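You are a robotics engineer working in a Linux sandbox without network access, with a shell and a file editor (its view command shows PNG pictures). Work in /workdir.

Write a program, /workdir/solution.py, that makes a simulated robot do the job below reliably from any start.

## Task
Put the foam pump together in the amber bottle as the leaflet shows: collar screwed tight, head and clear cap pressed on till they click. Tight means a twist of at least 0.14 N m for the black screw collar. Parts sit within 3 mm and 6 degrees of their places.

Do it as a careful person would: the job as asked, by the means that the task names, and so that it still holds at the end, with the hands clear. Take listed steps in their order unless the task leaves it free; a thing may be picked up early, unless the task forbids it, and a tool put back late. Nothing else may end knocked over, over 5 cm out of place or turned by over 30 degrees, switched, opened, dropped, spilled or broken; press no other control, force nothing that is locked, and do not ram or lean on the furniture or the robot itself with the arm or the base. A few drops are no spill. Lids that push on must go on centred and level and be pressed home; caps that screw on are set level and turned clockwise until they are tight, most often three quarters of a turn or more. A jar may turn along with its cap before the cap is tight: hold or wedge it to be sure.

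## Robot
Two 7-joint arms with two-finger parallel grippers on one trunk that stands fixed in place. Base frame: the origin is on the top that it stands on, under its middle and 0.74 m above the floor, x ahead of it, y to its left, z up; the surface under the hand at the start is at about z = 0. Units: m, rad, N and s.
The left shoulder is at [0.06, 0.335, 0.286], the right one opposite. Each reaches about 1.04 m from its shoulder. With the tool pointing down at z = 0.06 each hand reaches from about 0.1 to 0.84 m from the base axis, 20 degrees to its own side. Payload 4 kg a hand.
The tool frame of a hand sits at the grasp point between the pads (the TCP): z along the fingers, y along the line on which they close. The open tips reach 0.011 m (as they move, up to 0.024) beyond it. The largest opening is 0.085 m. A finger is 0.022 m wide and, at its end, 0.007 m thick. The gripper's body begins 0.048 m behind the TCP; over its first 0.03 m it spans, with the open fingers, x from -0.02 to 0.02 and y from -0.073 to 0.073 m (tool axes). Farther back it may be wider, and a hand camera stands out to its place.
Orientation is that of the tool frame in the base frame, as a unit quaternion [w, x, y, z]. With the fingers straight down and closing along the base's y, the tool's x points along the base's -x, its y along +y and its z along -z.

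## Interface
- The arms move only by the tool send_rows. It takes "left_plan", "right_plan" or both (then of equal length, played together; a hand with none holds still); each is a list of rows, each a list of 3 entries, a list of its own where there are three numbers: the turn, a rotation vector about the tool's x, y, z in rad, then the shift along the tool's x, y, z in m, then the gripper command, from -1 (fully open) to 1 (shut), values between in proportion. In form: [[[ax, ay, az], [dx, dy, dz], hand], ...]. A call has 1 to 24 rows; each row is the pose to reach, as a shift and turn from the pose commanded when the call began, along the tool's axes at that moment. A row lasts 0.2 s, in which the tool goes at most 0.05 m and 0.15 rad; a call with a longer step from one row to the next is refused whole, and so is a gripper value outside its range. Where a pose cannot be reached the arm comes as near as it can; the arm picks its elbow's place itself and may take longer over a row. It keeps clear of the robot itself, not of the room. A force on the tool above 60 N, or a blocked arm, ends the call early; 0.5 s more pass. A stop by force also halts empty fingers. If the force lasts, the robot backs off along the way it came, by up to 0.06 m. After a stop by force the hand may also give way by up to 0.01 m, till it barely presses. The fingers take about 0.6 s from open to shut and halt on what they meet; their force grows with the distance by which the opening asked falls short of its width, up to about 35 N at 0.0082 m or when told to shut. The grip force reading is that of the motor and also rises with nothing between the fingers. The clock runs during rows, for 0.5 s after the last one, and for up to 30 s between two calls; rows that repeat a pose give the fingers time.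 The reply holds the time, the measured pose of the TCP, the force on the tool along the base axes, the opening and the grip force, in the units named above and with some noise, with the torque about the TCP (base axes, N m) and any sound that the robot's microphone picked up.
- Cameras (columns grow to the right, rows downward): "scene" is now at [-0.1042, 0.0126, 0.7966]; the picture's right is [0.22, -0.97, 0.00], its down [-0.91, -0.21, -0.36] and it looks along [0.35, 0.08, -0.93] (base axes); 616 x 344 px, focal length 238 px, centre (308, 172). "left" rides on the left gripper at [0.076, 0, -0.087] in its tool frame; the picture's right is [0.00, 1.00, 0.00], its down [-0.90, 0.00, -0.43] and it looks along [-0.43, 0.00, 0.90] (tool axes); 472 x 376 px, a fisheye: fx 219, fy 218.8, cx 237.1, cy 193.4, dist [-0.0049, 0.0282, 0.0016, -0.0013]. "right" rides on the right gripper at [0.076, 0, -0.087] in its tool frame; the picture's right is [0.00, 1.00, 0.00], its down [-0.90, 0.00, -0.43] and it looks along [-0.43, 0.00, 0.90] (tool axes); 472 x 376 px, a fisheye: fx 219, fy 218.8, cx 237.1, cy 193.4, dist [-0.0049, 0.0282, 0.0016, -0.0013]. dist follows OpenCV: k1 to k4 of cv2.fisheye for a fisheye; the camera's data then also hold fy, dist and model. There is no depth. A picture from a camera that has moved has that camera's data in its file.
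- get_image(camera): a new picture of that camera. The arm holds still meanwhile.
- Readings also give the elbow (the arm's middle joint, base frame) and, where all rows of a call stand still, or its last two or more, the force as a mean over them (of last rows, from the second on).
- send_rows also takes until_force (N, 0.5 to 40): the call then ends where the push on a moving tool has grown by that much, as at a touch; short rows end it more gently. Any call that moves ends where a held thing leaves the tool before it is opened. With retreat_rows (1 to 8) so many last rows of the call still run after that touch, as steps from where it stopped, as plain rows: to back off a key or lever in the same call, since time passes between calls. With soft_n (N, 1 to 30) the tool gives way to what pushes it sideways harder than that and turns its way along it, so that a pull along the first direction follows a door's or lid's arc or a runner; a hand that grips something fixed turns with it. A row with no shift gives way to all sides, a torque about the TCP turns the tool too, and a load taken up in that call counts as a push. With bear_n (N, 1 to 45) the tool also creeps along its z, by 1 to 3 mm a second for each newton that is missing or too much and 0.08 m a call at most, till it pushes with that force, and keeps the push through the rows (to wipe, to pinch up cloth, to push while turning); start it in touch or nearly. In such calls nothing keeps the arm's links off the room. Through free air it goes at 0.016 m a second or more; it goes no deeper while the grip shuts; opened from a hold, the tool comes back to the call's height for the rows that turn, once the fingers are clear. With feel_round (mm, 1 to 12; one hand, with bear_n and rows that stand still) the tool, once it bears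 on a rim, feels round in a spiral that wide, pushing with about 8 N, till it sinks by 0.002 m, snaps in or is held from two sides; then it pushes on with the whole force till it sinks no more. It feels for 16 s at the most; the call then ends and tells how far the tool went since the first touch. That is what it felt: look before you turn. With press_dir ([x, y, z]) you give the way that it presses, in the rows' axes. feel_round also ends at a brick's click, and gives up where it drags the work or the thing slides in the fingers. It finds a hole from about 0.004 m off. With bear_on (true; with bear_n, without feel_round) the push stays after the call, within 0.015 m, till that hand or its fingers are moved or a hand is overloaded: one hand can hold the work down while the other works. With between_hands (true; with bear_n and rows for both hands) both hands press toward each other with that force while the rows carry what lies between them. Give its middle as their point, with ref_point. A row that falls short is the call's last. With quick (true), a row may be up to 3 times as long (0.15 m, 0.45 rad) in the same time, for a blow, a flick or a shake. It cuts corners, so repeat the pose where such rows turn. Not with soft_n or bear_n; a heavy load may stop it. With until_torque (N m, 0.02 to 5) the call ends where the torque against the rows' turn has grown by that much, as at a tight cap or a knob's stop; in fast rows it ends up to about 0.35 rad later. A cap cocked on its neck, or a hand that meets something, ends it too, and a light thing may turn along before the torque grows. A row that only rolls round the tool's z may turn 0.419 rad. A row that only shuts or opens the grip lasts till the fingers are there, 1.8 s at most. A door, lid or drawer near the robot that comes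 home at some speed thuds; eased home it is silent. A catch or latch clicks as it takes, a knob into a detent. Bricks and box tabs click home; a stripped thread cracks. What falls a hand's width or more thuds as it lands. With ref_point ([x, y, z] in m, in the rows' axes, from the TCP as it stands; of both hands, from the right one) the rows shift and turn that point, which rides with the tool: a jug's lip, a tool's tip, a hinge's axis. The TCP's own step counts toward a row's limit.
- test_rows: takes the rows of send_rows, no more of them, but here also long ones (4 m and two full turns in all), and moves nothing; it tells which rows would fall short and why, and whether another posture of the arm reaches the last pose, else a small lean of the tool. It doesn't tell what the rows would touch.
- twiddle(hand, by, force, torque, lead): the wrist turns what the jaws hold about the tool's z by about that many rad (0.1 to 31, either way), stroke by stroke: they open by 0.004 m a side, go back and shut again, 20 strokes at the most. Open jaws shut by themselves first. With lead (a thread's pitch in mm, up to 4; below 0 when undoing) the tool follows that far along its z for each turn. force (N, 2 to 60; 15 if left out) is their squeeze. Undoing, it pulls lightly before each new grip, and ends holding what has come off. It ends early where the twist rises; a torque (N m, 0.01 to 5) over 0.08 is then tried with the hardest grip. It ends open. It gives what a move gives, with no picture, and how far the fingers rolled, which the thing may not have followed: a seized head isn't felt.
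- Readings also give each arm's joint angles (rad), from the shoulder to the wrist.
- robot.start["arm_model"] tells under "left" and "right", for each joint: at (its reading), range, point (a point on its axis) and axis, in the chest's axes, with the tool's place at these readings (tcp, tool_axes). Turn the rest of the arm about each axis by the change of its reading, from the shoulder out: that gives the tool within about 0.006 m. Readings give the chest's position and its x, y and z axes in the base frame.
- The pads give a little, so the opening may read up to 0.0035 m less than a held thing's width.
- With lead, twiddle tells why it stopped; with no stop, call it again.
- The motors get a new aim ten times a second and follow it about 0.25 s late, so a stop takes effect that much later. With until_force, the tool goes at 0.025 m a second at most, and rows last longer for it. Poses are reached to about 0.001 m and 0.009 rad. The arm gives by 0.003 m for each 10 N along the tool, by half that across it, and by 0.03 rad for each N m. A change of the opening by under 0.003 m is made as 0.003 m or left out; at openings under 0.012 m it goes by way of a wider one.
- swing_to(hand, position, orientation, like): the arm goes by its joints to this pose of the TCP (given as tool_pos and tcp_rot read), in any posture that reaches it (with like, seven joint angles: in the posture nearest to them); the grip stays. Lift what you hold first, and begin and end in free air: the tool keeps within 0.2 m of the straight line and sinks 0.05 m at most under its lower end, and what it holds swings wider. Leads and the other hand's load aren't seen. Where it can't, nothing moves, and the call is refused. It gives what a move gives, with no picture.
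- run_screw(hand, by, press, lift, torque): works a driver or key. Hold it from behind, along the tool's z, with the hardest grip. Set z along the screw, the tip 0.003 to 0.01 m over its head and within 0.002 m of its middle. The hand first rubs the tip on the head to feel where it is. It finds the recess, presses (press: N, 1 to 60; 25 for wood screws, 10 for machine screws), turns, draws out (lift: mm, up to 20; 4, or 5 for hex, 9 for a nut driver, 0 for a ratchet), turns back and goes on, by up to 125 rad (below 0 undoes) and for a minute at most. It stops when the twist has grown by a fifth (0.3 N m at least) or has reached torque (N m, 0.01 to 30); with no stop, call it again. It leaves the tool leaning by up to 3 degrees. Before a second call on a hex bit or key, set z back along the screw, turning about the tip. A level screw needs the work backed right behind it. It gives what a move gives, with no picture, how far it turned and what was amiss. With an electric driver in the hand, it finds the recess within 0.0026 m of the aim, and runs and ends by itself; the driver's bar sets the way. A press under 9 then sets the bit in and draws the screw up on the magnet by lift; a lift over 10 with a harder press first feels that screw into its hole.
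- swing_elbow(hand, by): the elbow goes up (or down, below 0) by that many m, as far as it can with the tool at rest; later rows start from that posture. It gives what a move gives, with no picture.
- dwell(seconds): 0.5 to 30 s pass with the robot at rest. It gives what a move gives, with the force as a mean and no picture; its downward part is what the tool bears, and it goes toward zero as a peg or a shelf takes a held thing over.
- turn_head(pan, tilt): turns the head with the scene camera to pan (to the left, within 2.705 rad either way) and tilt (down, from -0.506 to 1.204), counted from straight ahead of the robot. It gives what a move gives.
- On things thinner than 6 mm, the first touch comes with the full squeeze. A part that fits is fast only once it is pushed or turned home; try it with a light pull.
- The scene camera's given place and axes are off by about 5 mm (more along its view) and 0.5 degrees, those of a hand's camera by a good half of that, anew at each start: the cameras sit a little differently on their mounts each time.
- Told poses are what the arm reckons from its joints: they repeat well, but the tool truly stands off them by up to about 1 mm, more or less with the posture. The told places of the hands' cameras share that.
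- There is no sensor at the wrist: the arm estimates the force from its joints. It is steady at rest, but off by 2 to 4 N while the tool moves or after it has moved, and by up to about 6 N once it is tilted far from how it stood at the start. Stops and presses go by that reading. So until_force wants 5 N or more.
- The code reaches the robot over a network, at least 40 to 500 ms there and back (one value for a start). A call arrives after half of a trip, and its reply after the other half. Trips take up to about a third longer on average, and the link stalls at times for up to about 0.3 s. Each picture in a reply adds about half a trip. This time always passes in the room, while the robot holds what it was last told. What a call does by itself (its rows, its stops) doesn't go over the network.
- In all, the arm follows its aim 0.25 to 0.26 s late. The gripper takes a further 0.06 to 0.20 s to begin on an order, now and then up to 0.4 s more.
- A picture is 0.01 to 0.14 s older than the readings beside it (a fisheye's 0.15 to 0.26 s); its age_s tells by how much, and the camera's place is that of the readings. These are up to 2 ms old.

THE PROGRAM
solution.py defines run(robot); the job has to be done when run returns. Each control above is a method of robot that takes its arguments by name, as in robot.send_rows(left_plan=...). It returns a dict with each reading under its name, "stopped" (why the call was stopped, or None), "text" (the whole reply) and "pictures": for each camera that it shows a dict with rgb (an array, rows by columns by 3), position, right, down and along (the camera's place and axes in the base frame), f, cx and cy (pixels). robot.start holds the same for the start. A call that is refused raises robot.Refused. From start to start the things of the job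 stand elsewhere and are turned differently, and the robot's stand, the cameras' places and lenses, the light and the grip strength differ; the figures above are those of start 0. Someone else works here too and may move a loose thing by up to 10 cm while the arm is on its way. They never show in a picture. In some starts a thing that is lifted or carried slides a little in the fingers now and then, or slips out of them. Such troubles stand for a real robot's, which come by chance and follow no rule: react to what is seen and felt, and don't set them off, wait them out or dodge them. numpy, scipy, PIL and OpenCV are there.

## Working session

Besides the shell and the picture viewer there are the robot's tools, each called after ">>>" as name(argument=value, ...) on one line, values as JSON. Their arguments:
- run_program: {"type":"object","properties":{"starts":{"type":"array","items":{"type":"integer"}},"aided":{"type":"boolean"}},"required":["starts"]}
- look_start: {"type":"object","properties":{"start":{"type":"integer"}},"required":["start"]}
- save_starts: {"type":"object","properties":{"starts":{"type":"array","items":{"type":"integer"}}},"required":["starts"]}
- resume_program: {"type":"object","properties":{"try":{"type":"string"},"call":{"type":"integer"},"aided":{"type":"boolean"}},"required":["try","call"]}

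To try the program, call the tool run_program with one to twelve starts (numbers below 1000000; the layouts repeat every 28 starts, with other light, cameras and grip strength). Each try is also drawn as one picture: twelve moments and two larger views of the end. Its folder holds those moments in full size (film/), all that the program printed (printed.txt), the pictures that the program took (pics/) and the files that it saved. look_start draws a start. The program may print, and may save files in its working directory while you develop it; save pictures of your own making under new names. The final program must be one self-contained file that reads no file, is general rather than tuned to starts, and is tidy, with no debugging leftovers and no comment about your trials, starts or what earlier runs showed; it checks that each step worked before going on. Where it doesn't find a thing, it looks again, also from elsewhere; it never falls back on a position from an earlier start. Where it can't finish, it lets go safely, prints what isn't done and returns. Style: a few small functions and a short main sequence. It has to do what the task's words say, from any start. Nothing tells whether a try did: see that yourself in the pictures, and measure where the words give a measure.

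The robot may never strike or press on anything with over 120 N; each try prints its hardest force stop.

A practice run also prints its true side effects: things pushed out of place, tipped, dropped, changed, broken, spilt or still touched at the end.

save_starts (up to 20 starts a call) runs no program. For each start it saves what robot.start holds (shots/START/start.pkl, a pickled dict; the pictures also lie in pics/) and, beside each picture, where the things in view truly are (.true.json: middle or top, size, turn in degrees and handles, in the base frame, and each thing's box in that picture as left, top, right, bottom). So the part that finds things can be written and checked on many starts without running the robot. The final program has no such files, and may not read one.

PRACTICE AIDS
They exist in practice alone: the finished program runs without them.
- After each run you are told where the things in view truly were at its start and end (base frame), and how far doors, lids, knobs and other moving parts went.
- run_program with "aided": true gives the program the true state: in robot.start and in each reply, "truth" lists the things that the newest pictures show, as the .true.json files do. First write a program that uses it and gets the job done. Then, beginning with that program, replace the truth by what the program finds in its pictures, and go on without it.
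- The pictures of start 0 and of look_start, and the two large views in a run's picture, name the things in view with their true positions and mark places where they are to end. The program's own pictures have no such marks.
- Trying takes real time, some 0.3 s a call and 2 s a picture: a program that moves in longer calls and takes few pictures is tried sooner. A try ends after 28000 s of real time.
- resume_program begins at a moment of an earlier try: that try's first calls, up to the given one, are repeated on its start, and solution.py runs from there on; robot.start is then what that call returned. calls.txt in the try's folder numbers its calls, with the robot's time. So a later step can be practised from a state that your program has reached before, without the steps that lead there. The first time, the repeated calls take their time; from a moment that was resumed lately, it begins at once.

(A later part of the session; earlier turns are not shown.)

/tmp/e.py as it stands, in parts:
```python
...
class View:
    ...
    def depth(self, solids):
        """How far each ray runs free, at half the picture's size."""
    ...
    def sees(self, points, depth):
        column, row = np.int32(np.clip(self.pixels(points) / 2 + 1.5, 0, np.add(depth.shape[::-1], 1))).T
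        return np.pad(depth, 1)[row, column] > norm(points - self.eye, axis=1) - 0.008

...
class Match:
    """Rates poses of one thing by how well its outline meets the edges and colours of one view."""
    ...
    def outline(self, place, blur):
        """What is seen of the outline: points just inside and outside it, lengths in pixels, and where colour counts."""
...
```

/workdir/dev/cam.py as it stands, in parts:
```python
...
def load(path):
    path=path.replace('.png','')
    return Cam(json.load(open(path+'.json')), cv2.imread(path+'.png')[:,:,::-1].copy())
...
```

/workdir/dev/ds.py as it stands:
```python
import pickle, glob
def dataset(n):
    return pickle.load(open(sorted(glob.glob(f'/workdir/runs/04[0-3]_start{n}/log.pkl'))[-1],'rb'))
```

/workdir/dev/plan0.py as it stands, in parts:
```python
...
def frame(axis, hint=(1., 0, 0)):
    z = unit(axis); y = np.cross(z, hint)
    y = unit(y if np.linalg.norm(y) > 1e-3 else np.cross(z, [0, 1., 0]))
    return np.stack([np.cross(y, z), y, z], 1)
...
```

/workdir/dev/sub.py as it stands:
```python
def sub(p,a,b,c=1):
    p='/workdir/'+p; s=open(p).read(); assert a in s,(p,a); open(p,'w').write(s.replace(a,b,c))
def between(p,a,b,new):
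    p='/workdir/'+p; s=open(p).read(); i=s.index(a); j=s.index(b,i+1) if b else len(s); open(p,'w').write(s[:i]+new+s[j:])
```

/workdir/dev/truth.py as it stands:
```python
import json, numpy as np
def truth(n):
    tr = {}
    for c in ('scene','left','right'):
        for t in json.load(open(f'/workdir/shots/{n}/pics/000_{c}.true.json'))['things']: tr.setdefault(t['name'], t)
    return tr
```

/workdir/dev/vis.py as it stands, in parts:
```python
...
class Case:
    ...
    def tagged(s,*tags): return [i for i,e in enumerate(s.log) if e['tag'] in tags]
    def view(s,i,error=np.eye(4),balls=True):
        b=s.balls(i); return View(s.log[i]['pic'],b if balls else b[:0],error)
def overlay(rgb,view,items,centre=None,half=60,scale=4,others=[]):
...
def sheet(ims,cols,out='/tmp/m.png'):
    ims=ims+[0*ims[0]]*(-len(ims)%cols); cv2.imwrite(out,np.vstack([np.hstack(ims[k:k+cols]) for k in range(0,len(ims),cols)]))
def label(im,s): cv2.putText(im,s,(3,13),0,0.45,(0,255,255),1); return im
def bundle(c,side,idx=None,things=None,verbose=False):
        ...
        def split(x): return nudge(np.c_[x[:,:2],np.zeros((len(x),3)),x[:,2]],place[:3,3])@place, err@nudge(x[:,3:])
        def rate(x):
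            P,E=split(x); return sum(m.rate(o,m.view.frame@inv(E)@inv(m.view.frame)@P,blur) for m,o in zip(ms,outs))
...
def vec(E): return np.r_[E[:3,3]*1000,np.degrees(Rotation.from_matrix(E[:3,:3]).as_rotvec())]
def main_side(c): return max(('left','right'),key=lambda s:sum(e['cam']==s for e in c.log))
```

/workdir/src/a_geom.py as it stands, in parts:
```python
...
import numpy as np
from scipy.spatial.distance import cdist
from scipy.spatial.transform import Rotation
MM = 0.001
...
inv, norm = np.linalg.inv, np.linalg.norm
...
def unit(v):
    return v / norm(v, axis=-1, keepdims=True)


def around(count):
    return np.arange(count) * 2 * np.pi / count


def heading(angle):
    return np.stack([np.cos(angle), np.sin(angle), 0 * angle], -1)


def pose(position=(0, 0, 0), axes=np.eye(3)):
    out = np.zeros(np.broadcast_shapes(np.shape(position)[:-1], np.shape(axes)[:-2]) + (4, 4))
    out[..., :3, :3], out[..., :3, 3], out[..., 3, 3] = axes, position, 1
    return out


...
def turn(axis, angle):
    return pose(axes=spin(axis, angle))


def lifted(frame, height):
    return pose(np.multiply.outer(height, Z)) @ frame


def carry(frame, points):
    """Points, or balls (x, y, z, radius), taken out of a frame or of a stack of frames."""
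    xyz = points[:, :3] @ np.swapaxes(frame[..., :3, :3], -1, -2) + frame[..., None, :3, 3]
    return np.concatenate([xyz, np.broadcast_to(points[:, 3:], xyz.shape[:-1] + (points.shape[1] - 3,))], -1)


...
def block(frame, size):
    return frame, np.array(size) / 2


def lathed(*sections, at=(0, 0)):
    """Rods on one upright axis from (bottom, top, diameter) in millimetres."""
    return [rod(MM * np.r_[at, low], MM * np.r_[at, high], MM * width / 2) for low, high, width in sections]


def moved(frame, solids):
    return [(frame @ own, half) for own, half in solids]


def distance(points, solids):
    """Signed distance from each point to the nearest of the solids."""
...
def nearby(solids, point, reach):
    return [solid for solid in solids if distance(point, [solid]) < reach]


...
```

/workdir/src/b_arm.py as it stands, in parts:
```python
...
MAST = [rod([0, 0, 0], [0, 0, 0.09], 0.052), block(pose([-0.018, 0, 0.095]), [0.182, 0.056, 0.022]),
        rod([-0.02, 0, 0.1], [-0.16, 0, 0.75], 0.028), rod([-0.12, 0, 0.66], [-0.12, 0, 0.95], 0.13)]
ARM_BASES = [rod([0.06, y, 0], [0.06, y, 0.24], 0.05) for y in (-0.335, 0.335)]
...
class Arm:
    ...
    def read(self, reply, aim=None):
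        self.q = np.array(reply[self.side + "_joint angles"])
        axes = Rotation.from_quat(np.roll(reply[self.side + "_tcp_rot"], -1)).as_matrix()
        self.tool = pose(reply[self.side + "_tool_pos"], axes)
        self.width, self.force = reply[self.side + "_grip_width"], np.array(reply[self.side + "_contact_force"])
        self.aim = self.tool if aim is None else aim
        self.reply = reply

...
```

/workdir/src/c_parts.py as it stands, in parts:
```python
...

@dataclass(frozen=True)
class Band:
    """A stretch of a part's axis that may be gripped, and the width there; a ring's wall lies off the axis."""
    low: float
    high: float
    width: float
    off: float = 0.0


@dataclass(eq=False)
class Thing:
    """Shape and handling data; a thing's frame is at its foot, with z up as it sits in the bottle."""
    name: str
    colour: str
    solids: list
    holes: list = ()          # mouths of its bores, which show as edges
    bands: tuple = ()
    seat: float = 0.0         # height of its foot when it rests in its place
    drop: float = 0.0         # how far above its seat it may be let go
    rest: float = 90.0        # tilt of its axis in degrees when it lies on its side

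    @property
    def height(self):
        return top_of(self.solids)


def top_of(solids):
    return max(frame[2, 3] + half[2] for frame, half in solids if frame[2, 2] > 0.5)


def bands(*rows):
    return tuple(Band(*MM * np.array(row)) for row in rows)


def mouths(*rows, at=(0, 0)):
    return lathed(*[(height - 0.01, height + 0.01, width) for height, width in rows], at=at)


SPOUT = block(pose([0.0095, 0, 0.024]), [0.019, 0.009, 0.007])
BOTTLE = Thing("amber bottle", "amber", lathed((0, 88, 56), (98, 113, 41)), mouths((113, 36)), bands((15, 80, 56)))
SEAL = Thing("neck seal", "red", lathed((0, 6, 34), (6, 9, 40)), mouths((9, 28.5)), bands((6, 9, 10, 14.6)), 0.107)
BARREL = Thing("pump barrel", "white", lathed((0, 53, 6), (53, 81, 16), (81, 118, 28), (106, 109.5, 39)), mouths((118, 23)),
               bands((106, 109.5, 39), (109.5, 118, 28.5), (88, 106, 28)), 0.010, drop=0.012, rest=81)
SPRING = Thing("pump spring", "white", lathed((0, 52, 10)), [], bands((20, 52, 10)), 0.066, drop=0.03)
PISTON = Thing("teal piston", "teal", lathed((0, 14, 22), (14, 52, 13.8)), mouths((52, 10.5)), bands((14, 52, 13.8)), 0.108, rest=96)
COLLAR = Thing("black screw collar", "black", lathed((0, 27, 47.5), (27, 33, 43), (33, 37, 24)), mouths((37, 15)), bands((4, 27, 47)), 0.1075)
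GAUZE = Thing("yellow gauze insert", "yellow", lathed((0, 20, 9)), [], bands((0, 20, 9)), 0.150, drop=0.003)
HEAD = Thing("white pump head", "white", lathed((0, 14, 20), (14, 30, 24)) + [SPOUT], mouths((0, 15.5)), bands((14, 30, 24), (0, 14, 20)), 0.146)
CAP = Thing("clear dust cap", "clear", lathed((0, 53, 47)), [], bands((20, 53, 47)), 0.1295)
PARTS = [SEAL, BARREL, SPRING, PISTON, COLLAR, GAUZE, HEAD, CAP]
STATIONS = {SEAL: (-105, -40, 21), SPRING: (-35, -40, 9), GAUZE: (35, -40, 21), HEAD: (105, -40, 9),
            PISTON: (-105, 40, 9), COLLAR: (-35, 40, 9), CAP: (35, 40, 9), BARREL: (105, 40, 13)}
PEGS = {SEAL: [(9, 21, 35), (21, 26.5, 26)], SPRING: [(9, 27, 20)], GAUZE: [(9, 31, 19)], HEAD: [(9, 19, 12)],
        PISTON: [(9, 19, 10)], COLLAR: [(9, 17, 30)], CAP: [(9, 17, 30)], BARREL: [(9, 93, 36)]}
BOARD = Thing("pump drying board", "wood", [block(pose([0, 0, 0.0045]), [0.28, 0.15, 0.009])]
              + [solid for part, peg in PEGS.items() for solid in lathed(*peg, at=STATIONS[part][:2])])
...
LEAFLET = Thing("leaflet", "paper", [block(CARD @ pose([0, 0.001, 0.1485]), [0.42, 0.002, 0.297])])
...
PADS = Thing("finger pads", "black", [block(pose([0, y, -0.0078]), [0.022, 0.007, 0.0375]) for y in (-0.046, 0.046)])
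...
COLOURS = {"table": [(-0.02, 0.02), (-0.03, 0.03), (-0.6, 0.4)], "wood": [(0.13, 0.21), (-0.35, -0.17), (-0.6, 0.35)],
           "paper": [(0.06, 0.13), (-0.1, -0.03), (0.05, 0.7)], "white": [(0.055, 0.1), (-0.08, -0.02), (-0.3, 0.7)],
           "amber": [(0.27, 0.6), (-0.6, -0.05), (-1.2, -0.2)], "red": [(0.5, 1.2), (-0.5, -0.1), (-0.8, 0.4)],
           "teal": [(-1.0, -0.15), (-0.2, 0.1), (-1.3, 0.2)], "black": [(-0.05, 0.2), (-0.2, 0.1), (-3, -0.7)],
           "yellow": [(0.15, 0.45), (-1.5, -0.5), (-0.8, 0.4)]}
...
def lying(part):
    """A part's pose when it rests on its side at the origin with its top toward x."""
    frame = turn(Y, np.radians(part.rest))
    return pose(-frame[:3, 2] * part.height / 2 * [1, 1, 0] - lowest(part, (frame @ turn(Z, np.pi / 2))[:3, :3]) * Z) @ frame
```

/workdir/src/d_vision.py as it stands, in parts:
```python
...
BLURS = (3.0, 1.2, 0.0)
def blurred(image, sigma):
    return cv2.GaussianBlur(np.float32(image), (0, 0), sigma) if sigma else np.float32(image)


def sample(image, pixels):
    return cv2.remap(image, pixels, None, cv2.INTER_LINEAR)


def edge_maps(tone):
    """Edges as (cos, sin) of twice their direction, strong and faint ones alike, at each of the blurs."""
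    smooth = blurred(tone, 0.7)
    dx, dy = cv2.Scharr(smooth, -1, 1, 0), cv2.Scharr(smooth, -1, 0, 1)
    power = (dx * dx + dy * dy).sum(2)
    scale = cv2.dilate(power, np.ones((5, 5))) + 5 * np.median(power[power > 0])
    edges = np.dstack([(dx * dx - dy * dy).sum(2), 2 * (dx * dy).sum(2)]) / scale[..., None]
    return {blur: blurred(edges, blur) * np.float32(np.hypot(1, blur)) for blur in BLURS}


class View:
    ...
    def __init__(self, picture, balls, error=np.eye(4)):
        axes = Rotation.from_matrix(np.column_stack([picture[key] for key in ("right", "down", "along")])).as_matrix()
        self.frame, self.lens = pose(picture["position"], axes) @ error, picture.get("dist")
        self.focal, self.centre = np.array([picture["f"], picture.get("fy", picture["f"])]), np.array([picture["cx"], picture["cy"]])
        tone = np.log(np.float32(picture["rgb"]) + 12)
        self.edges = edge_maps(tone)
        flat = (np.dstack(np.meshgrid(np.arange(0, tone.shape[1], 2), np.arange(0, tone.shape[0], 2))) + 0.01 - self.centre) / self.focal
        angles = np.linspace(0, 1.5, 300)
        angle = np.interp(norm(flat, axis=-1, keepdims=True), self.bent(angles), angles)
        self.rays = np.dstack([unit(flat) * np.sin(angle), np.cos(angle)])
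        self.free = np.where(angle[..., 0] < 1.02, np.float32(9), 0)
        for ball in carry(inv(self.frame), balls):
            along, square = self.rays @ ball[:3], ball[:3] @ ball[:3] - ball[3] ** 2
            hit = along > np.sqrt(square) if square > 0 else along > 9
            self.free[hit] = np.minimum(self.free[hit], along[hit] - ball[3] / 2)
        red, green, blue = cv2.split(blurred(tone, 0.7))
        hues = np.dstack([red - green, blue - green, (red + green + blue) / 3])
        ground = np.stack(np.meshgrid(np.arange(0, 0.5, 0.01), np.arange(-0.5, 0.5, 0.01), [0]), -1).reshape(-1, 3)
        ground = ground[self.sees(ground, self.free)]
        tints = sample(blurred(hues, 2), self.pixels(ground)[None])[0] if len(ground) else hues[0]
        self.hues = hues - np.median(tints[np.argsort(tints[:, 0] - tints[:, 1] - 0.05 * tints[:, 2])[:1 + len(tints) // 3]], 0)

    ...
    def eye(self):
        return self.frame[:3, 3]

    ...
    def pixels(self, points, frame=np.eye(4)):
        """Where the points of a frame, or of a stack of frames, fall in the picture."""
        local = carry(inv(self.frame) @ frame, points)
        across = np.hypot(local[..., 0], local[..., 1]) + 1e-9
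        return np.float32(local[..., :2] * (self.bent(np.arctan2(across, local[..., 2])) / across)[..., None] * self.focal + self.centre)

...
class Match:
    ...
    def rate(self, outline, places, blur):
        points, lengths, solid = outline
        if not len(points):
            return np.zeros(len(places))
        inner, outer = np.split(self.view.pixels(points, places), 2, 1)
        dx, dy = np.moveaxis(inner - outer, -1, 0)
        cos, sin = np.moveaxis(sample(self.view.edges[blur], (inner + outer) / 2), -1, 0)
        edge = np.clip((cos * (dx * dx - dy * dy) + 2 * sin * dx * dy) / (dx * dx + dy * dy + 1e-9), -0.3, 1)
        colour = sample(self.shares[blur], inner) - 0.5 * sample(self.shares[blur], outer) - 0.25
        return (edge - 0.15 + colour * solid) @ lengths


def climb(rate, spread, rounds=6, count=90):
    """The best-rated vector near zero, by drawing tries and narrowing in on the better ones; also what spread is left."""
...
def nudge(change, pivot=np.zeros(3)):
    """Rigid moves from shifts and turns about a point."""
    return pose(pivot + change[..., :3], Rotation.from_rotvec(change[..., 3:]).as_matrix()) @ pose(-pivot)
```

View /tmp/m.png

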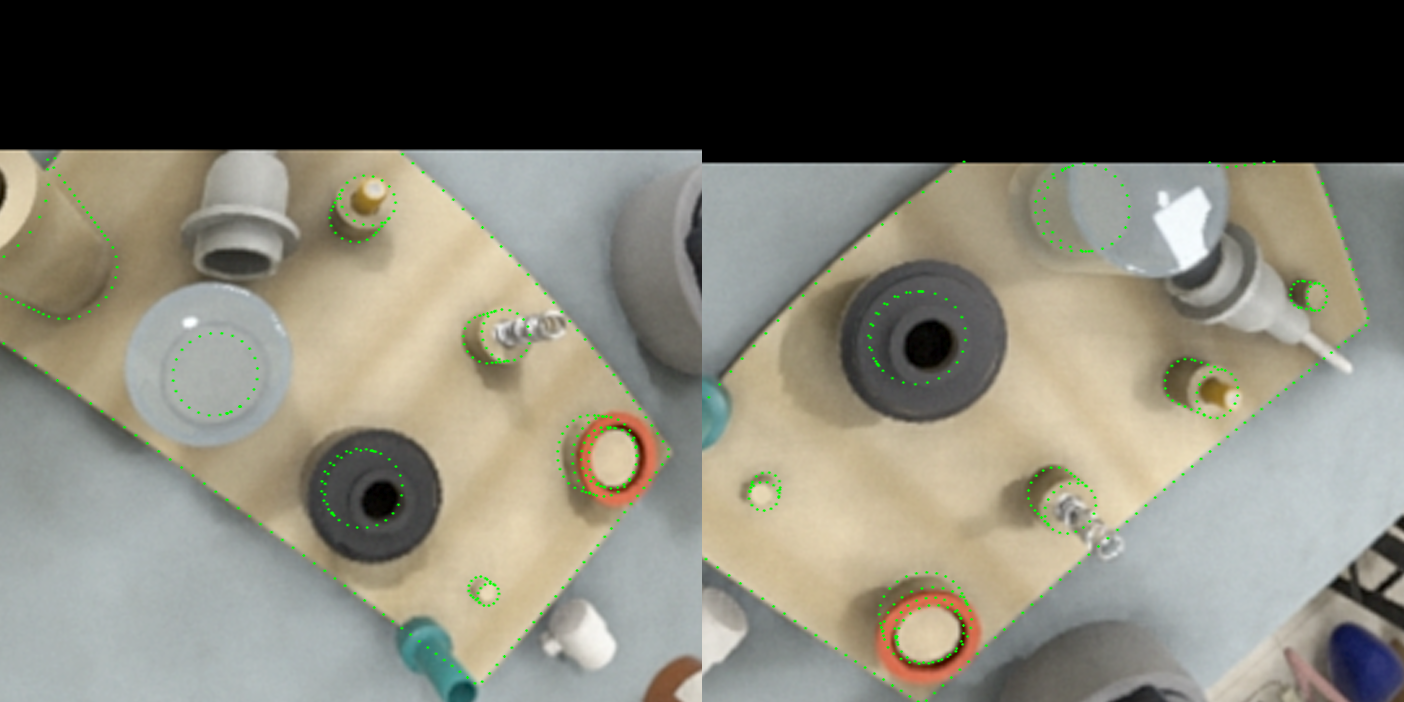

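```bash
cd /workdir && cat > dev/t.py <<'EOF'
exec(open('/workdir/dev/vis.py').read())
S={}
for n in range(28):
    c=Case(n)
    for k,t in c.truth.items(): S.setdefault(k.name,set()).add(tuple(t['size']))
for k in S: print(k,sorted(S[k])[:4])
print(Case(21).truth[BOARD],Case(21).truth[LEAFLET])
for n in range(28):
    c=Case(n); print(n,main_side(c)[0],[ (k.name.split()[-1],c.truth[k]['tilt'],c.truth[k]['centre'][2]) for k in (BARREL,PISTON,COLLAR,HEAD,CAP) if k in c.truth])
EOF
time python3 dev/t.py
```

```text
amber bottle [(0.056, 0.056, 0.113)]
neck seal [(0.04, 0.04, 0.009)]
pump barrel [(0.039, 0.039, 0.118)]
pump spring [(0.01, 0.01, 0.052)]
teal piston [(0.022, 0.022, 0.052)]
yellow gauze insert [(0.009, 0.009, 0.02)]
black screw collar [(0.048, 0.048, 0.037)]
white pump head [(0.024, 0.031, 0.03)]
clear dust cap [(0.047, 0.047, 0.053)]
leaflet [(0.42, 0.193, 0.265)]
pump drying board [(0.28, 0.15, 0.093)]
{'name': 'pump drying board', 'centre': [0.152, -0.09, 0.047], 'size': [0.28, 0.15, 0.093], 'yaw': -90.0, 'tilt': 0, 'foot_top_z': [0.0, 0.093]} {'name': 'leaflet', 'centre': [0.418, 0.309, 0.133], 'size': [0.42, 0.193, 0.265], 'yaw': -87.0, 'tilt': 0, 'foot_top_z': [0.0, 0.265]}
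0 l [('barrel', 76, 0.016), ('piston', 0, 0.035), ('collar', 0, 0.028), ('head', 180, 0.015), ('cap', 0, 0.036)]
1 l [('barrel', 81, 0.012), ('piston', 0, 0.035), ('collar', 0, 0.028), ('head', 90, 0.02), ('cap', 0, 0.036)]
2 l [('barrel', 87, 0.017), ('piston', 0, 0.035), ('collar', 16, 0.024), ('head', 90, 0.011), ('cap', 16, 0.032)]
3 l [('barrel', 87, 0.017), ('piston', 0, 0.035), ('collar', 0, 0.028), ('head', 180, 0.015), ('cap', 0, 0.036)]
4 r [('barrel', 81, 0.012), ('piston', 0, 0.035), ('collar', 0, 0.028), ('head', 180, 0.015), ('cap', 0, 0.036)]
5 r [('barrel', 0, 0.072), ('piston', 96, 0.009), ('collar', 20, 0.025), ('head', 90, 0.02), ('cap', 0, 0.036)]
6 l [('barrel', 83, 0.019), ('piston', 0, 0.035), ('collar', 0, 0.028), ('head', 90, 0.011), ('cap', 0, 0.036)]
7 l [('barrel', 78, 0.018), ('piston', 0, 0.035), ('collar', 0, 0.028), ('head', 90, 0.011), ('cap', 17, 0.032)]
8 l [('barrel', 81, 0.012), ('piston', 96, 0.009), ('collar', 0, 0.028), ('head', 90, 0.02), ('cap', 0, 0.036)]
9 r [('barrel', 81, 0.012), ('piston', 0, 0.035), ('collar', 0, 0.028), ('head', 90, 0.02), ('cap', 0, 0.036)]
10 r [('barrel', 0, 0.072), ('piston', 0, 0.035), ('collar', 0, 0.028), ('head', 180, 0.015), ('cap', 0, 0.036)]
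11 r [('barrel', 87, 0.017), ('piston', 0, 0.026), ('collar', 0, 0.028), ('head', 90, 0.02), ('cap', 0, 0.036)]
12 r [('barrel', 0, 0.072), ('piston', 0, 0.035), ('collar', 0, 0.028), ('head', 90, 0.011), ('cap', 0, 0.036)]
13 l [('barrel', 76, 0.016), ('piston', 0, 0.035), ('collar', 0, 0.028), ('head', 88, 0.014), ('cap', 0, 0.036)]
14 r [('barrel', 0, 0.072), ('piston', 0, 0.035), ('collar', 0, 0.028), ('head', 90, 0.013), ('cap', 0, 0.036)]
15 r [('barrel', 87, 0.017), ('piston', 0, 0.035), ('collar', 0, 0.028), ('head', 90, 0.02), ('cap', 0, 0.036)]
16 l [('barrel', 87, 0.017), ('piston', 0, 0.035), ('collar', 0, 0.028), ('head', 90, 0.021), ('cap', 15, 0.032)]
17 l [('barrel', 81, 0.02), ('piston', 96, 0.009), ('collar', 13, 0.023), ('head', 88, 0.011), ('cap', 0, 0.036)]
18 r [('barrel', 87, 0.017), ('piston', 96, 0.01), ('collar', 0, 0.028), ('head', 90, 0.019), ('cap', 0, 0.036)]
19 r [('barrel', 0, 0.072), ('piston', 96, 0.009), ('collar', 0, 0.028), ('head', 88, 0.011), ('cap', 0, 0.036)]
20 r [('barrel', 81, 0.012), ('piston', 0, 0.035), ('collar', 0, 0.028), ('head', 90, 0.02), ('cap', 0, 0.036)]
21 r [('barrel', 80, 0.018), ('piston', 96, 0.009), ('collar', 0, 0.028), ('head', 90, 0.011), ('cap', 0, 0.036)]
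22 l [('barrel', 81, 0.012), ('piston', 0, 0.035), ('collar', 13, 0.023), ('head', 90, 0.021), ('cap', 16, 0.032)]
23 r [('barrel', 0, 0.072), ('piston', 96, 0.009), ('collar', 0, 0.028), ('head', 90, 0.02), ('cap', 0, 0.036)]
24 r [('barrel', 0, 0.072), ('piston', 0, 0.035), ('collar', 0, 0.028), ('head', 90, 0.011), ('cap', 0, 0.036)]
25 l [('barrel', 80, 0.019), ('piston', 0, 0.035), ('collar', 0, 0.028), ('head', 88, 0.011), ('cap', 0, 0.036)]
26 r [('barrel', 77, 0.016), ('piston', 0, 0.035), ('collar', 0, 0.028), ('head', 90, 0.02), ('cap', 0, 0.036)]
27 l [('barrel', 0, 0.072), ('piston', 96, 0.009), ('collar', 0, 0.028), ('head', 90, 0.02), ('cap', 0, 0.036)]
real	0m0.597s
user	0m0.613s
sys	0m0.160s
```

```bash
cd /workdir && cat > dev/calib.py <<'EOF'
exec(open('/workdir/dev/vis.py').read())
out={}
for n in range(int(sys.argv[1]),28,2):
    c=Case(n)
    for s in ('left','right'):
        if sum(e['cam']==s for e in c.log)>=4:
            P,E,q,k=bundle(c,s); out[n,s]=(P,E); print(n,s[0],k,vec(inv(c.true[BOARD])@P)[[0,1,5]].round(1),vec(E).round(2),round(q,2))
pickle.dump(out,open(f'/workdir/dev/calib{sys.argv[1]}.pkl','wb'))
EOF
export OMP_NUM_THREADS=1 OPENBLAS_NUM_THREADS=1; python3 dev/calib.py 0 > /tmp/a.txt & python3 dev/calib.py 1 > /tmp/b.txt; wait; cat /tmp/a.txt /tmp/b.txt
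cat >> dev/vis.py <<'EOF'
import os
CAL={k:v for f in (0,1) if os.path.exists(f'/workdir/dev/calib{f}.pkl') for k,v in pickle.load(open(f'/workdir/dev/calib{f}.pkl','rb')).items()}
EOF
python3 -c "
exec(open('/workdir/dev/vis.py').read())
V=np.array([vec(E) for P,E in CAL.values()]); print(V.mean(0),V.std(0),len(V))"
```

```text
0 l 8 [-0.2  0.8  0.1] [-0.29  1.58 -1.34  0.15 -0.07 -0.58] 0.65
0 r 9 [-0.6 -0.5  0.1] [-0.31 -3.29 -2.79 -0.26  0.2   0.11] 0.67
2 l 9 [-0.   0.2 -0.2] [ 4.02  1.9   0.2   0.03 -0.15 -0.31] 0.49
4 r 9 [0.4 0.3 0.4] [-0.52  1.06 -0.28 -0.06 -0.07  0.07] 0.76
6 l 9 [0.3 0.1 0.2] [ 0.56  3.46  0.82  0.56  0.34 -0.06] 0.66
8 l 9 [-1.2  0.3 -0.3] [-2.7   0.11  0.81 -0.38  0.3   0.29] 0.62
10 r 11 [ 1.3  1.7 -0.1] [ 0.5   2.39  1.8  -0.12  0.07  0.29] 0.65
12 r 9 [-0.3 -0.6  0.5] [-0.92  1.29  4.49  0.41  0.24 -0.15] 0.62
14 r 9 [ 0.4  0.2 -0. ] [ 2.15  3.68  3.08  0.17 -0.06  0.08] 0.63
16 l 9 [-0.3  0.1 -0.1] [ 1.56  2.18 -3.82  0.22  0.01  0.48] 0.51
18 r 9 [ 1.1 -1.  -0.1] [ 2.23 -0.72 -6.78 -0.17 -0.14 -0.06] 0.64
20 r 9 [ 0.4  0.1 -0.5] [ 0.57  4.39 -5.03  0.21  0.18  0.21] 0.65
22 l 8 [ 0.4  0.2 -0. ] [ 1.29  0.11 -5.37 -0.27 -0.13  0.01] 0.57
22 r 9 [-0.3 -0.4 -0.1] [-0.12 -1.62  1.41 -0.28  0.19  0.04] 0.48
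24 r 9 [-0.5 -0.9  0.3] [ 0.21 -3.66 -2.6  -0.07 -0.33 -0.27] 0.69
26 r 9 [ 0.2  0.5 -0.1] [-0.05  4.82 -1.96  0.58  0.13  0.04] 0.57
1 l 9 [-0.5 -0.4 -0.1] [ 3.25  1.22 -5.88  0.35 -0.01  0.06] 0.68
3 l 9 [ 0.4  0.7 -0.3] [ 1.68  0.57 -0.64 -0.11 -0.04 -0.06] 0.63
5 r 9 [-1.4 -0.4 -0. ] [ 2.62  0.41  6.97 -0.33 -0.16 -0.08] 0.6
7 l 10 [1.2 0.1 0.1] [-2.   -0.38  1.37 -0.48  0.18 -0.28] 0.59
7 r 5 [-0.9  0.5 -0.1] [-0.57 -1.56  2.23  0.09 -0.23 -0.22] 0.57
9 r 9 [-0.5 -0.1  0.2] [ 1.8   0.59 -3.72  0.01  0.19  0.  ] 0.74
11 r 11 [ 0.1 -0.4 -0.3] [ 0.56  1.12 -0.83  0.17 -0.51 -0.07] 0.67
13 l 12 [-1.4  0.3  0.2] [-4.59  0.11 -4.57 -0.2   0.09 -0.19] 0.6
15 r 9 [ 0.5 -0.7 -0.2] [-1.31 -1.36 -4.54 -0.27  0.33 -0.19] 0.63
17 l 8 [ 1.3 -0.5  0. ] [ 0.97  3.24 -1.01 -0.03 -0.12  0.09] 0.52
17 r 9 [-0.4 -0.3  0. ] [ 1.92 -3.23 -5.66 -0.53 -0.21 -0.13] 0.61
19 r 11 [-0.1  1.1 -0.1] [ 1.43  1.41 -3.09  0.18 -0.2   0.18] 0.75
21 r 11 [ 0.8  0.1 -0.1] [ 0.18  2.11 -1.96  0.18 -0.06 -0.13] 0.7
23 l 4 [4.4 2.3 0.4] [-1.22  1.53 -4.11  0.44  0.56  0.13] 0.69
23 r 10 [-1.2 -0.2  0.1] [-2.62 -0.64 -8.75 -0.15 -0.15  0.11] 0.69
25 l 11 [ 0.1  0.4 -0.1] [-4.11 -2.11 -7.82 -0.31  0.39  0.1 ] 0.62
27 l 11 [ 0.6  0.4 -0.1] [ 4.94  3.25 -5.87 -0.28  0.17 -0.29] 0.69
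[ 0.337  0.726 -1.977 -0.018  0.028 -0.023] [2.082 2.136 3.585 0.286 0.227 0.206] 33
```

```bash
cd /workdir && cat >> dev/vis.py <<'EOF'
def tune(make,x0,pairs,steps=(1,.5,.25),span=3,fixed=()):
    x=np.array(x0,float)
    def score(x):
        th=make(x); tot=0
        for m,P in pairs:
            m.thing=th; tot+=m.rate(m.outline(P,0.),P[None],0.)[0]
        return tot
    for st in steps:
        for j in range(len(x)):
            if j in fixed: continue
            ds=np.arange(-span,span+1)*st; sc=[score(x+d*np.eye(len(x))[j]) for d in ds]; x[j]+=ds[np.argmax(sc)]
    return x,score(x)/len(pairs),score(np.array(x0,float))/len(pairs)
EOF
cat > dev/t.py <<'EOF'
exec(open('/workdir/dev/vis.py').read())
pairs=[]; ppairs=[]; free={}
for n in (2,7,8,16,17,19,22,23,26,27,4,9):
    c=Case(n); s=main_side(c); P,E=CAL[n,s]
    for i in [i for i in c.tagged('black screw collar','clear dust cap','pump spring','white pump head') if c.log[i]['cam']==s][::2]:
        v=c.view(i,E); others=MAST+ARM_BASES+[s for k,p in c.true.items() if k not in (BOARD,LEAFLET,SPRING,GAUZE) and c.truth[k]['tilt']<3 for s in moved(p,k.solids)]
        pairs.append((Match(BOARD,v,others),P))
print(len(pairs))
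mk=lambda x:Thing('b','wood',[block(pose([0,0,x[2]/2000]),np.array(x)/1000)])
print('board',tune(mk,[280,150,9],pairs))
for part,peg in PEGS.items():
    at=np.array(STATIONS[part][:2]); lo,hi,w=peg[-1]
    if part is SEAL: lo,hi,w=peg[0]
    mk=lambda x:Thing('b','none',lathed((9,x[0],x[1]),at=at+x[2:]))
    for m,P in pairs: m.shares={0.:0*m.shares[0.]+.5}
    print(part.name,tune(mk,[hi,w,0,0],pairs,steps=(2,1,.5,.25)))
EOF
time python3 dev/t.py
```

```text
40
board (array([280.  , 150.  ,   8.75]), np.float64(562.8661110671012), np.float64(562.4656569891683))
neck seal (array([26.75, 32.25,  3.25, -1.75]), np.float64(13.505923759257607), np.float64(1.7997845754032766))
pump spring (array([27.25, 21.75, -0.25,  0.  ]), np.float64(13.125951080753406), np.float64(6.551727093167254))
yellow gauze insert (array([27.5 , 20.  ,  0.  , -0.25]), np.float64(13.655432580510169), np.float64(6.421699810823027))
white pump head (array([18.5 , 11.5 ,  0.  , -0.25]), np.float64(6.153930561209054), np.float64(5.777270535741902))
teal piston (array([11.25, 10.5 , -0.25,  0.5 ]), np.float64(1.4582773440833101), np.float64(0.38824633945110326))<string>:34: RuntimeWarning: invalid value encountered in divide
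<string>:515: RuntimeWarning: invalid value encountered in cast
Traceback (most recent call last):
  File "/workdir/dev/t.py", line 16, in <module>
    print(part.name,tune(mk,[hi,w,0,0],pairs,steps=(2,1,.5,.25)))
                    ~~~~^^^^^^^^^^^^^^^^^^^^^^^^^^^^^^^^^^^^^^^^
  File "<string>", line 76, in tune
  File "<string>", line 71, in score
  File "<string>", line 559, in outline
  File "<string>", line 516, in sees
IndexError: index -2147483648 is out of bounds for axis 0 with size 190

real	0m14.830s
user	0m14.720s
sys	0m0.303s
```

```bash
cd /workdir && cat > dev/t.py <<'EOF'
exec(open('/workdir/dev/vis.py').read())
ims={p:[] for p in PEGS}
for n in (2,17,19,22,26,27,25):
    c=Case(n); s=main_side(c); P,E=CAL[n,s]
    for i,e in enumerate(c.log):
        if e['cam']!=s: continue
        v=c.view(i,E)
        for part in PEGS:
            at=(P@np.r_[MM*np.array(STATIONS[part][:2]),0.02 if part is not BARREL else .08,1])[:3]
            if part in (COLLAR,CAP) and c.truth[part]['tilt']<3: continue
            d=v.eye-at; lean=np.arccos(unit(d)[2])
            if v.sees(at[None]+[[0,0,0],[.01,0,0],[0,.01,0],[-.01,0,0],[0,-.01,0]],v.depth(MAST)).all() and .5<lean<.9: ims[part].append((norm(d),n,i,at,v,P,e))
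out=[]
for part in PEGS:
    for d,n,i,at,v,P,e in sorted(ims[part],key=lambda r:r[0])[:2]:
        out.append(label(overlay(e['pic']['rgb'],v,[(BOARD,P)],at,34,5),f'{part.name} {n} {i} d{d:.3f}'))
sheet(out,4)
EOF
time python3 dev/t.py
```

```text
real	0m7.397s
user	0m6.822s
sys	0m0.777s
```

View /tmp/m.png

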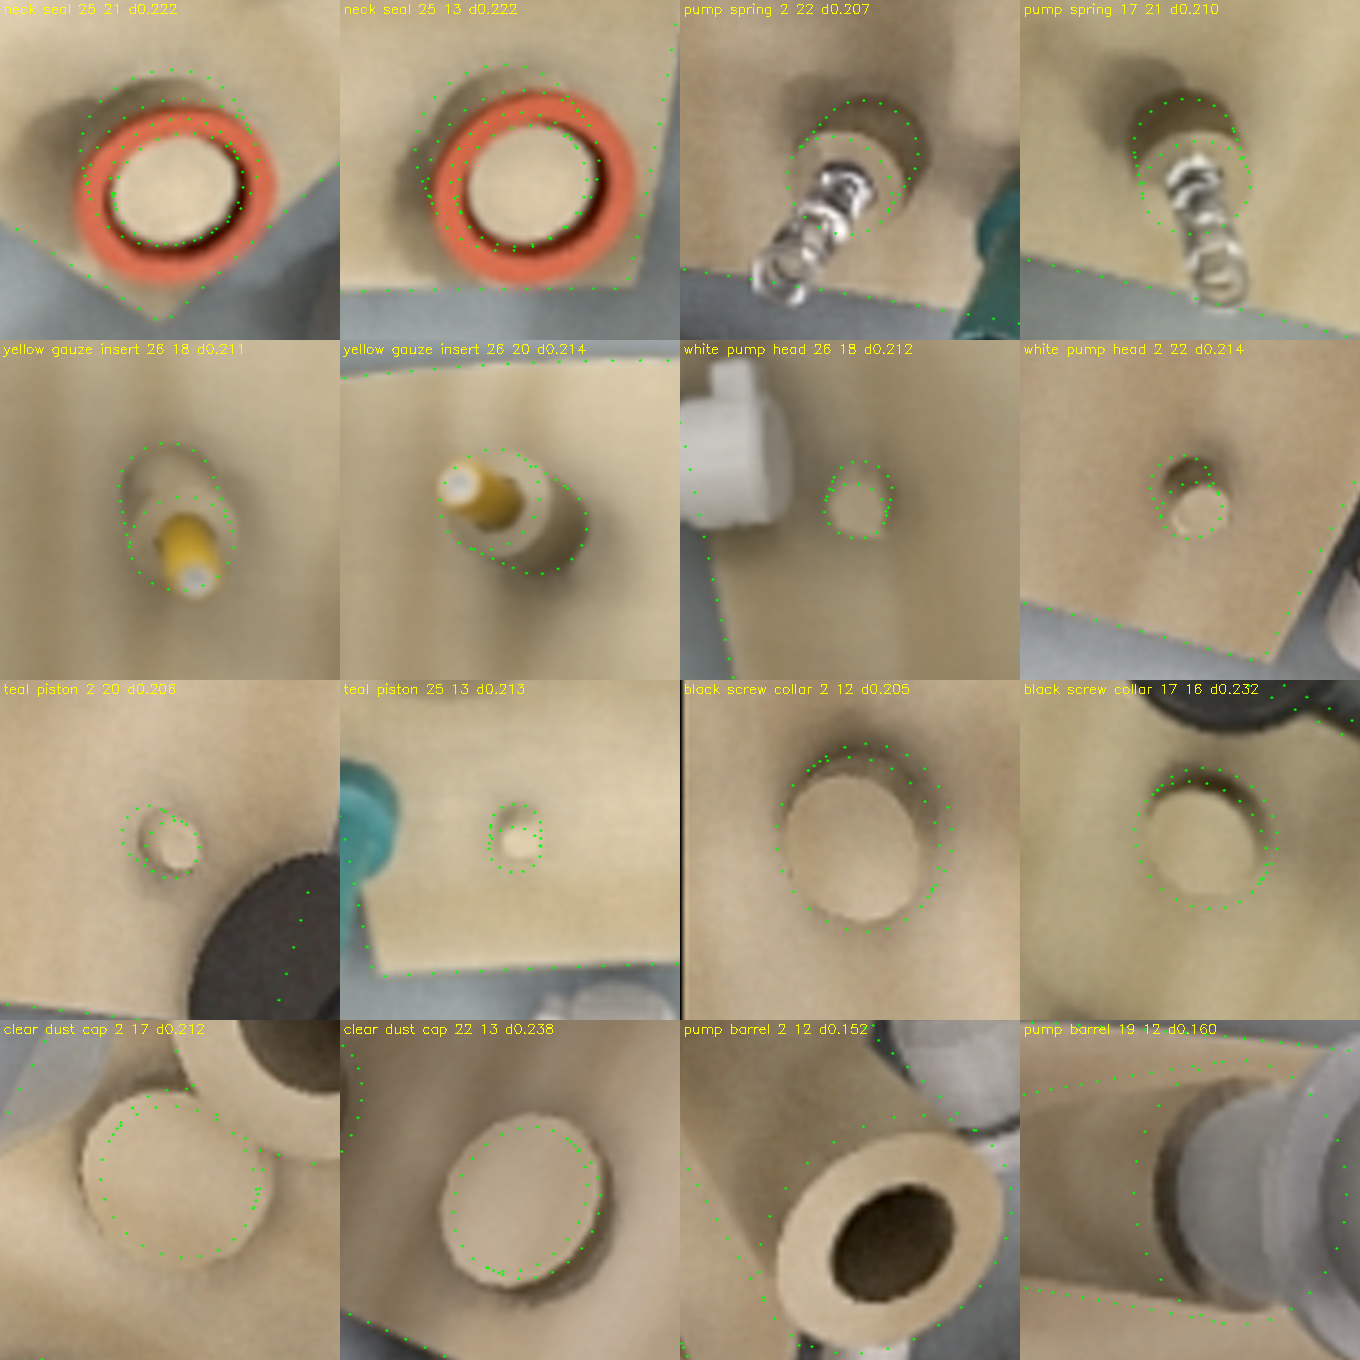

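```bash
cd /workdir && cat > dev/t.py <<'EOF'
exec(open('/workdir/dev/vis.py').read())
pairs=[]
for n in (2,7,8,16,17,22,25,26,4,9):
    c=Case(n); s=main_side(c); P,E=CAL[n,s]
    for i in [i for i in c.tagged('black screw collar','clear dust cap','pump spring','white pump head','teal piston') if c.log[i]['cam']==s]:
        v=c.view(i,E); others=MAST+ARM_BASES+[s for k,p in c.true.items() if k not in (BOARD,LEAFLET) and c.truth[k]['tilt']<3 for s in moved(p,k.solids)]
        m=Match(BOARD,v,others); m.shares={0.:0*m.shares[0.]+.5}; pairs.append((m,P)); m.view.hues=None
print(len(pairs))
for part,x0 in {SEAL:[21,31],SPRING:[27,21],GAUZE:[28,19.5],HEAD:[18,11],PISTON:[17,8],COLLAR:[17,26],CAP:[17,36],BARREL:[93,31,18]}.items():
    at=np.array(STATIONS[part][:2])
    mk=lambda x:Thing('b','none',lathed((9,x[0],x[1]),at=at),mouths((x[0],x[2]),at=at) if len(x)>2 else [])
    print(part.name,tune(mk,x0,pairs,steps=(.5,.5),span=4))
mk=lambda x:Thing('b','none',lathed((x[0]-1,x[0],x[1]),at=np.array(STATIONS[SEAL][:2])))
for m,P in pairs: m.depth=m.view.depth(MAST)
print(tune(mk,[26.5,25],pairs,steps=(.5,.5),span=4))
EOF
time python3 dev/t.py
```

```text
86
neck seal (array([25. , 33.5]), np.float64(10.103773747783777), np.float64(4.4763165444245425))
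pump spring (array([27., 22.]), np.float64(14.24089978930522), np.float64(12.42359517917733))
yellow gauze insert (array([26.5, 19.5]), np.float64(13.302343982292244), np.float64(12.205266710923325))
white pump head (array([18.5, 11.5]), np.float64(3.7456091260624533), np.float64(3.456364980057045))
teal piston (array([17.5,  8. ]), np.float64(2.286809144399274), np.float64(2.206663797408402))
black screw collar (array([17.5, 24.5]), np.float64(8.541491641345274), np.float64(6.552148975494863))
clear dust cap (array([15.5, 35.5]), np.float64(10.741583580010138), np.float64(9.702505864933382))
pump barrel (array([94., 32., 17.]), np.float64(42.81621309994057), np.float64(34.75950653842758))
(array([27.5, 25. ]), np.float64(44.95988377601605), np.float64(39.83351247653897))
real	0m19.747s
user	0m19.412s
sys	0m0.520s
```

```bash
cd /workdir && cat > /tmp/e.py <<'EOF'
import sys; sys.path.insert(0,'/workdir/dev')
from sub import *
between('src/c_parts.py','PEGS = ','CARD = ','''PEGS = {SEAL: [(9, 21, 32), (21, 26.5, 25)], SPRING: [(9, 27, 22)], GAUZE: [(9, 27, 19.5)], HEAD: [(9, 18, 11.5)],
        PISTON: [(9, 17, 8)], COLLAR: [(9, 17, 25)], CAP: [(9, 16, 35.5)], BARREL: [(9, 93, 32)]}
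BOARD = Thing("pump drying board", "wood", [block(pose([0, 0, 0.0045]), [0.28, 0.15, 0.009])]
              + [solid for part, peg in PEGS.items() for solid in lathed(*peg, at=STATIONS[part][:2])])
''')
sub('src/c_parts.py','''    @property
    def height(self):
        return top_of(self.solids)
''','''    def __post_init__(self):
        sizes = [np.where(np.isinf(half), half[0], half) for _, half in self.solids]
        self.height, self.size = top_of(self.solids), np.max(sizes)
        self.middle = np.average([frame[:3, 3] for frame, _ in self.solids], 0, np.prod(sizes, 1))
        self.skin = np.vstack([carry(frame, heading(around(16)) * half[0] + z * Z) for frame, half in self.solids if np.isinf(half[1])
                               for z in np.linspace(-half[2], half[2], 2 + int(half[2] / 0.005))] + [np.zeros((0, 3))])
''')
open('/workdir/src/d_vision.py','a').write('''

@dataclass
class Find:
    place: np.ndarray
    score: float              # grows with the length of outline that the pictures bear out
    length: float             # of the outline that should be seen, in pixels

    @property
    def quality(self):
        return self.score / (self.length + 20)


def fit(matches, place, spread, ground=(), blurs=BLURS, rounds=6):
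    """Refine a pose that may be off by the given shifts and turns; with ground, the thing tends to come to rest on it."""
    thing = matches[0].thing
    for stage, blur in enumerate(blurs):
        outlines, middle = [match.outline(place, blur) for match in matches], carry(place, thing.middle[None])[0]
        length, support = sum(outline[1].sum() for outline in outlines), nearby(ground, middle, 2 * thing.size + 0.04)

        def likeness(places):
            return sum(match.rate(outline, places, blur) for match, outline in zip(matches, outlines))

        def rate(changes):
            places = nudge(changes, middle) @ place
            sunk = np.maximum(0, -distance(carry(places, thing.skin), support).min(1)) if support else 0
            return likeness(places) - bool(support) * length * 30 / (1 + blur) * (changes[:, 2] + 3 * sunk)
        place = nudge(climb(rate, np.multiply(spread, 0.4 ** stage), rounds), middle) @ place
    return Find(place, likeness(place[None])[0], length)


def seeds(matches, spots, pitch):
    """Spots on the table over which the views agree on the thing's colour; for a colourless thing, spots all over."""
    thing = matches[0].thing
    votes = np.zeros(len(spots))
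    for height in np.linspace(0.5, 1, 2) * thing.middle[2] + [0, 0.009]:
        points = spots + height * Z
        seen = [match.view.sees(points, match.depth) for match in matches]
        shares = [sample(match.shares[BLURS[0]], match.view.pixels(points)[None])[0] for match in matches]
        votes = np.maximum(votes, np.multiply(seen, shares).sum(0) / (np.sum(seen, 0) + 1))
    tree, reach = KDTree(spots), max(0.7 * thing.size, 0.01)
    if thing.colour in COLOURS:
        votes = np.array([votes[near].sum() for near in tree.query_ball_point(spots, reach / 2)])
    least = 0.3 * votes.max()
    while votes.max() > least:
        yield spots[votes.argmax()]
        votes[tree.query_ball_point(spots[votes.argmax()], 1.5 * reach)] = 0


def stances(thing, tumbled):
    """The ways a thing may stand or lie with its middle over the origin."""
    if thing not in PARTS:
        ways = turn(Z, around(1 if thing is BOTTLE else 24))
    else:
        rolls = [turn(Z, roll) for roll in ((-1.2, 1.2) if thing is HEAD else (0,))]
        ways = [flip @ turn(Z, yaw) for flip in (np.eye(4), turn(X, np.pi))[:1 + tumbled] for yaw in around(8 if thing is HEAD else 1)]
        ways += [turn(Z, yaw) @ lying(thing) @ roll for yaw in around(16) for roll in rolls if tumbled]
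    return [pose(-carry(way, thing.middle[None])[0] * [1, 1, 0]) @ way for way in ways]


def settled(thing, place, ground):
    """The pose raised or lowered till the thing touches the ground."""
    skin = carry(place, thing.skin)
    return lifted(place, np.max(0.3 - skin[:, 2] - 0.3 + np.where(distance(skin * [1, 1, 0] + 0.005 * Z, ground) < 0, 0.009, 0))) if len(skin) else place
''')
sub('src/a_geom.py','from scipy.spatial.distance','from scipy.spatial import KDTree\nfrom scipy.spatial.distance')
EOF
python3 /tmp/e.py
cat > dev/t.py <<'EOF'
exec(open('/workdir/dev/vis.py').read())
# pad calibration against bundle
D=[]
for (n,s),(P,E) in CAL.items():
    c=Case(n); idx=[i for i,e in enumerate(c.log) if e['cam']==s][:3]
    res=[]
    for use in ([idx[0]],idx):
        views=[c.view(i,balls=False) for i in use]
        for v,i in zip(views,use): v.frame=inv(c.log[i]['tool'][s=='right'])@v.frame
        f=fit([Match(PADS,v,[]) for v in views],np.eye(4),[.003,.003,.003,0,0,.004],blurs=(3.,3.,1.2,0.))
        res.append(f.place)
    cam=views[0].frame; ref=cam@inv(E)@inv(cam)
    d=[((r-ref)@[0,0,0.01,1])[:3]*1000 for r in res]; D.append(np.r_[d[0],d[1],np.degrees(res[1][1,0]-ref[1,0])]); print(n,s[0],D[-1].round(1),round(f.quality,2))
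D=np.array(D); print(D.mean(0),D.std(0))
EOF
time python3 dev/t.py
```

```text
0 l [ 0.6  0.5 -2.2  1.2  0.8 -2.2 -0.1] 0.44
0 r [ 2.1 -0.4 -1.5  2.8 -0.1 -1.8  0.2] 0.35
2 l [-0.   1.3 -2.1  0.7  0.9 -1.8  0.1] 0.45
4 r [ 2.1  0.2 -1.6  2.   0.1 -1.5  0.2] 0.58
6 l [-0.  -0.2 -1.4  0.8 -0.4 -1.2 -0.1] 0.46
8 l [ 1.9 -0.1 -1.5  2.1 -0.1 -1.2  0.1] 0.48
10 r [ 0.3 -1.2 -2.1  0.5 -0.8 -2.1  0.1] 0.49
12 r [ 1.1  0.1 -1.2  1.5  0.3 -0.9 -0.2] 0.49
14 r [ 1.3  1.7 -2.3  1.1  0.9 -3.   0. ] 0.37
16 l [ 1.4  0.2 -1.8  1.5  0.2 -2.1  0.3] 0.44
18 r [ 1.6  1.2 -1.9  2.   0.8 -2.5  0.1] 0.48
20 r [ 1.5  0.2 -1.8  1.8  0.3 -1.9  0. ] 0.45
22 l [ 1.8  0.8 -2.6  2.   1.  -2.6 -0.2] 0.49
22 r [-0.8 -0.3 -1.3 -0.5 -0.4 -1.1 -0.1] 0.44
24 r [ 2.6  1.3 -1.5  2.7  1.4 -1.8 -0.3] 0.51
26 r [ 0.5 -0.5 -2.5  0.6 -0.2 -2.4 -0.3] 0.52
1 l [ 0.8  0.4 -1.6  0.9  0.9 -2.   0.1] 0.43
3 l [ 0.4  0.6 -2.   1.2  0.3 -1.9  0.1] 0.44
5 r [ 2.9  1.1 -1.8  2.6  1.1 -2.  -0. ] 0.49
7 l [ 2.1 -0.2 -1.4  2.8  0.1 -1.7  0.2] 0.43
7 r [ 0.8 -0.1 -1.6  1.   0.6 -2.2 -0.1] 0.43
9 r [ 2.3  0.  -1.8  1.8 -0.2 -1.8 -0.3] 0.49
11 r [ 2.7  1.6 -2.2  2.4  1.1 -3.   0.2] 0.44
13 l [ 1.5  0.1 -2.7  1.9 -0.  -2.3 -0.4] 0.48
15 r [ 3.2 -0.4 -2.3  3.5 -0.2 -2.4 -0.1] 0.39
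17 l [ 1.7  0.5 -1.3  1.9  0.4 -2.5  0.2] 0.41
17 r [ 3.9  1.5 -3.3  4.4  1.2 -2.8  0.2] 0.46
19 r [ 0.9  0.4 -2.7  1.3  0.9 -2.8 -0.1] 0.44
21 r [ 1.1  1.7 -2.6  1.3  0.9 -3.1  0.2] 0.37
23 l [ 4.7 -3.3 -1.4  4.2 -3.3 -1.6 -0.1] 0.44
23 r [ 3.3  0.8 -2.2  3.5  0.8 -1.8  0. ] 0.5
25 l [ 2.5 -0.3 -2.5  3.3 -1.  -3.7 -0.3] 0.34
27 l [ 1.6  2.2 -1.5  1.1  1.3 -2.6 -0.2] 0.4
[ 1.645  0.35  -1.935  1.877  0.293 -2.133 -0.007] [1.177 0.995 0.502 1.075 0.879 0.616 0.183]
real	0m12.640s
user	0m12.264s
sys	0m0.309s
```

```bash
cd /workdir && cat > /tmp/e.py <<'EOF'
import sys; sys.path.insert(0,'/workdir/dev')
from sub import *
sub('src/d_vision.py','def edge_maps(tone):','def edge_maps(rgb):')
sub('src/d_vision.py','smooth = blurred(tone, 0.7)','smooth = blurred(rgb, 0.7)')
sub('src/d_vision.py','edge_maps(tone)','edge_maps(picture["rgb"])')
sub('src/d_vision.py','colour * solid) @ lengths','colour * solid * (1 if blur else COLW)) @ lengths')
sub('src/d_vision.py','BLURS = ','COLW = 0.2\nBLURS = ')
EOF
python3 /tmp/e.py
export OMP_NUM_THREADS=1 OPENBLAS_NUM_THREADS=1; python3 dev/calib.py 0 > /tmp/a.txt & python3 dev/calib.py 1 > /tmp/b.txt; wait
cat > dev/t2.py <<'EOF'
exec(open('/workdir/dev/vis.py').read())
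V=np.array([vec(E) for P,E in CAL.values()]); print(V.mean(0),V.std(0),len(V))
V=np.array([vec(inv(Case(n).true[BOARD])@P) for (n,s),(P,E) in CAL.items() if np.allclose(P[:2,3],[.152,-.09],atol=.003)]); print(V.mean(0),V.std(0),len(V))
EOF
python3 dev/t2.py; python3 dev/t.py | tail -1
```

```text
[ 0.156  0.042 -1.585 -0.111  0.07  -0.021] [1.894 1.598 3.495 0.217 0.188 0.199] 33
[-0.015 -0.038  0.     0.     0.     0.033] [0.627 0.532 0.    0.    0.    0.086] 20
[ 1.885  0.272 -1.194  1.539  0.219 -1.268 -0.014] [1.041 0.754 0.469 0.854 0.622 0.65  0.175]
```

```bash
cd /workdir && python3 - <<'EOF'
import sys; sys.path.insert(0,'/workdir/dev')
from sub import *
sub('src/d_vision.py','np.array([picture["cx"], picture["cy"]])','np.array([picture["cx"], picture["cy"]]) - 0.5')
EOF
export OMP_NUM_THREADS=1 OPENBLAS_NUM_THREADS=1; python3 dev/calib.py 0 > /tmp/a.txt & python3 dev/calib.py 1 > /tmp/b.txt; wait; python3 dev/t2.py
cat > dev/t3.py <<'EOF'
exec(open('/workdir/dev/vis.py').read())
ims=[]
for n in (19,26,25):
    c=Case(n); s=main_side(c); idx=[i for i,e in enumerate(c.log) if e['cam']==s]
    views=[c.view(i,balls=False) for i in idx[:5]]
    for v,i in zip(views,idx): v.frame=inv(c.log[i]['tool'][s=='right'])@v.frame
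    f=fit([Match(PADS,v,[]) for v in views],np.eye(4),[.003,.003,.003,0,0,.004],blurs=(3.,3.,1.2,0.))
    rgb=np.uint8(np.mean([c.log[i]['pic']['rgb'] for i in idx],0))
    for y in (-1,1): ims.append(overlay(rgb,views[0],[(PADS,f.place)],(f.place@[0,y*.048,-.009,1])[:3],45,5))
sheet(ims[::2]+ims[1::2],3)
EOF
python3 dev/t3.py
```

```text
[ 0.064 -0.068 -1.563  0.002 -0.045 -0.028] [1.876 1.593 3.497 0.217 0.185 0.198] 33
[-0.009 -0.028  0.     0.     0.     0.03 ] [0.63  0.533 0.    0.    0.    0.084] 20
```

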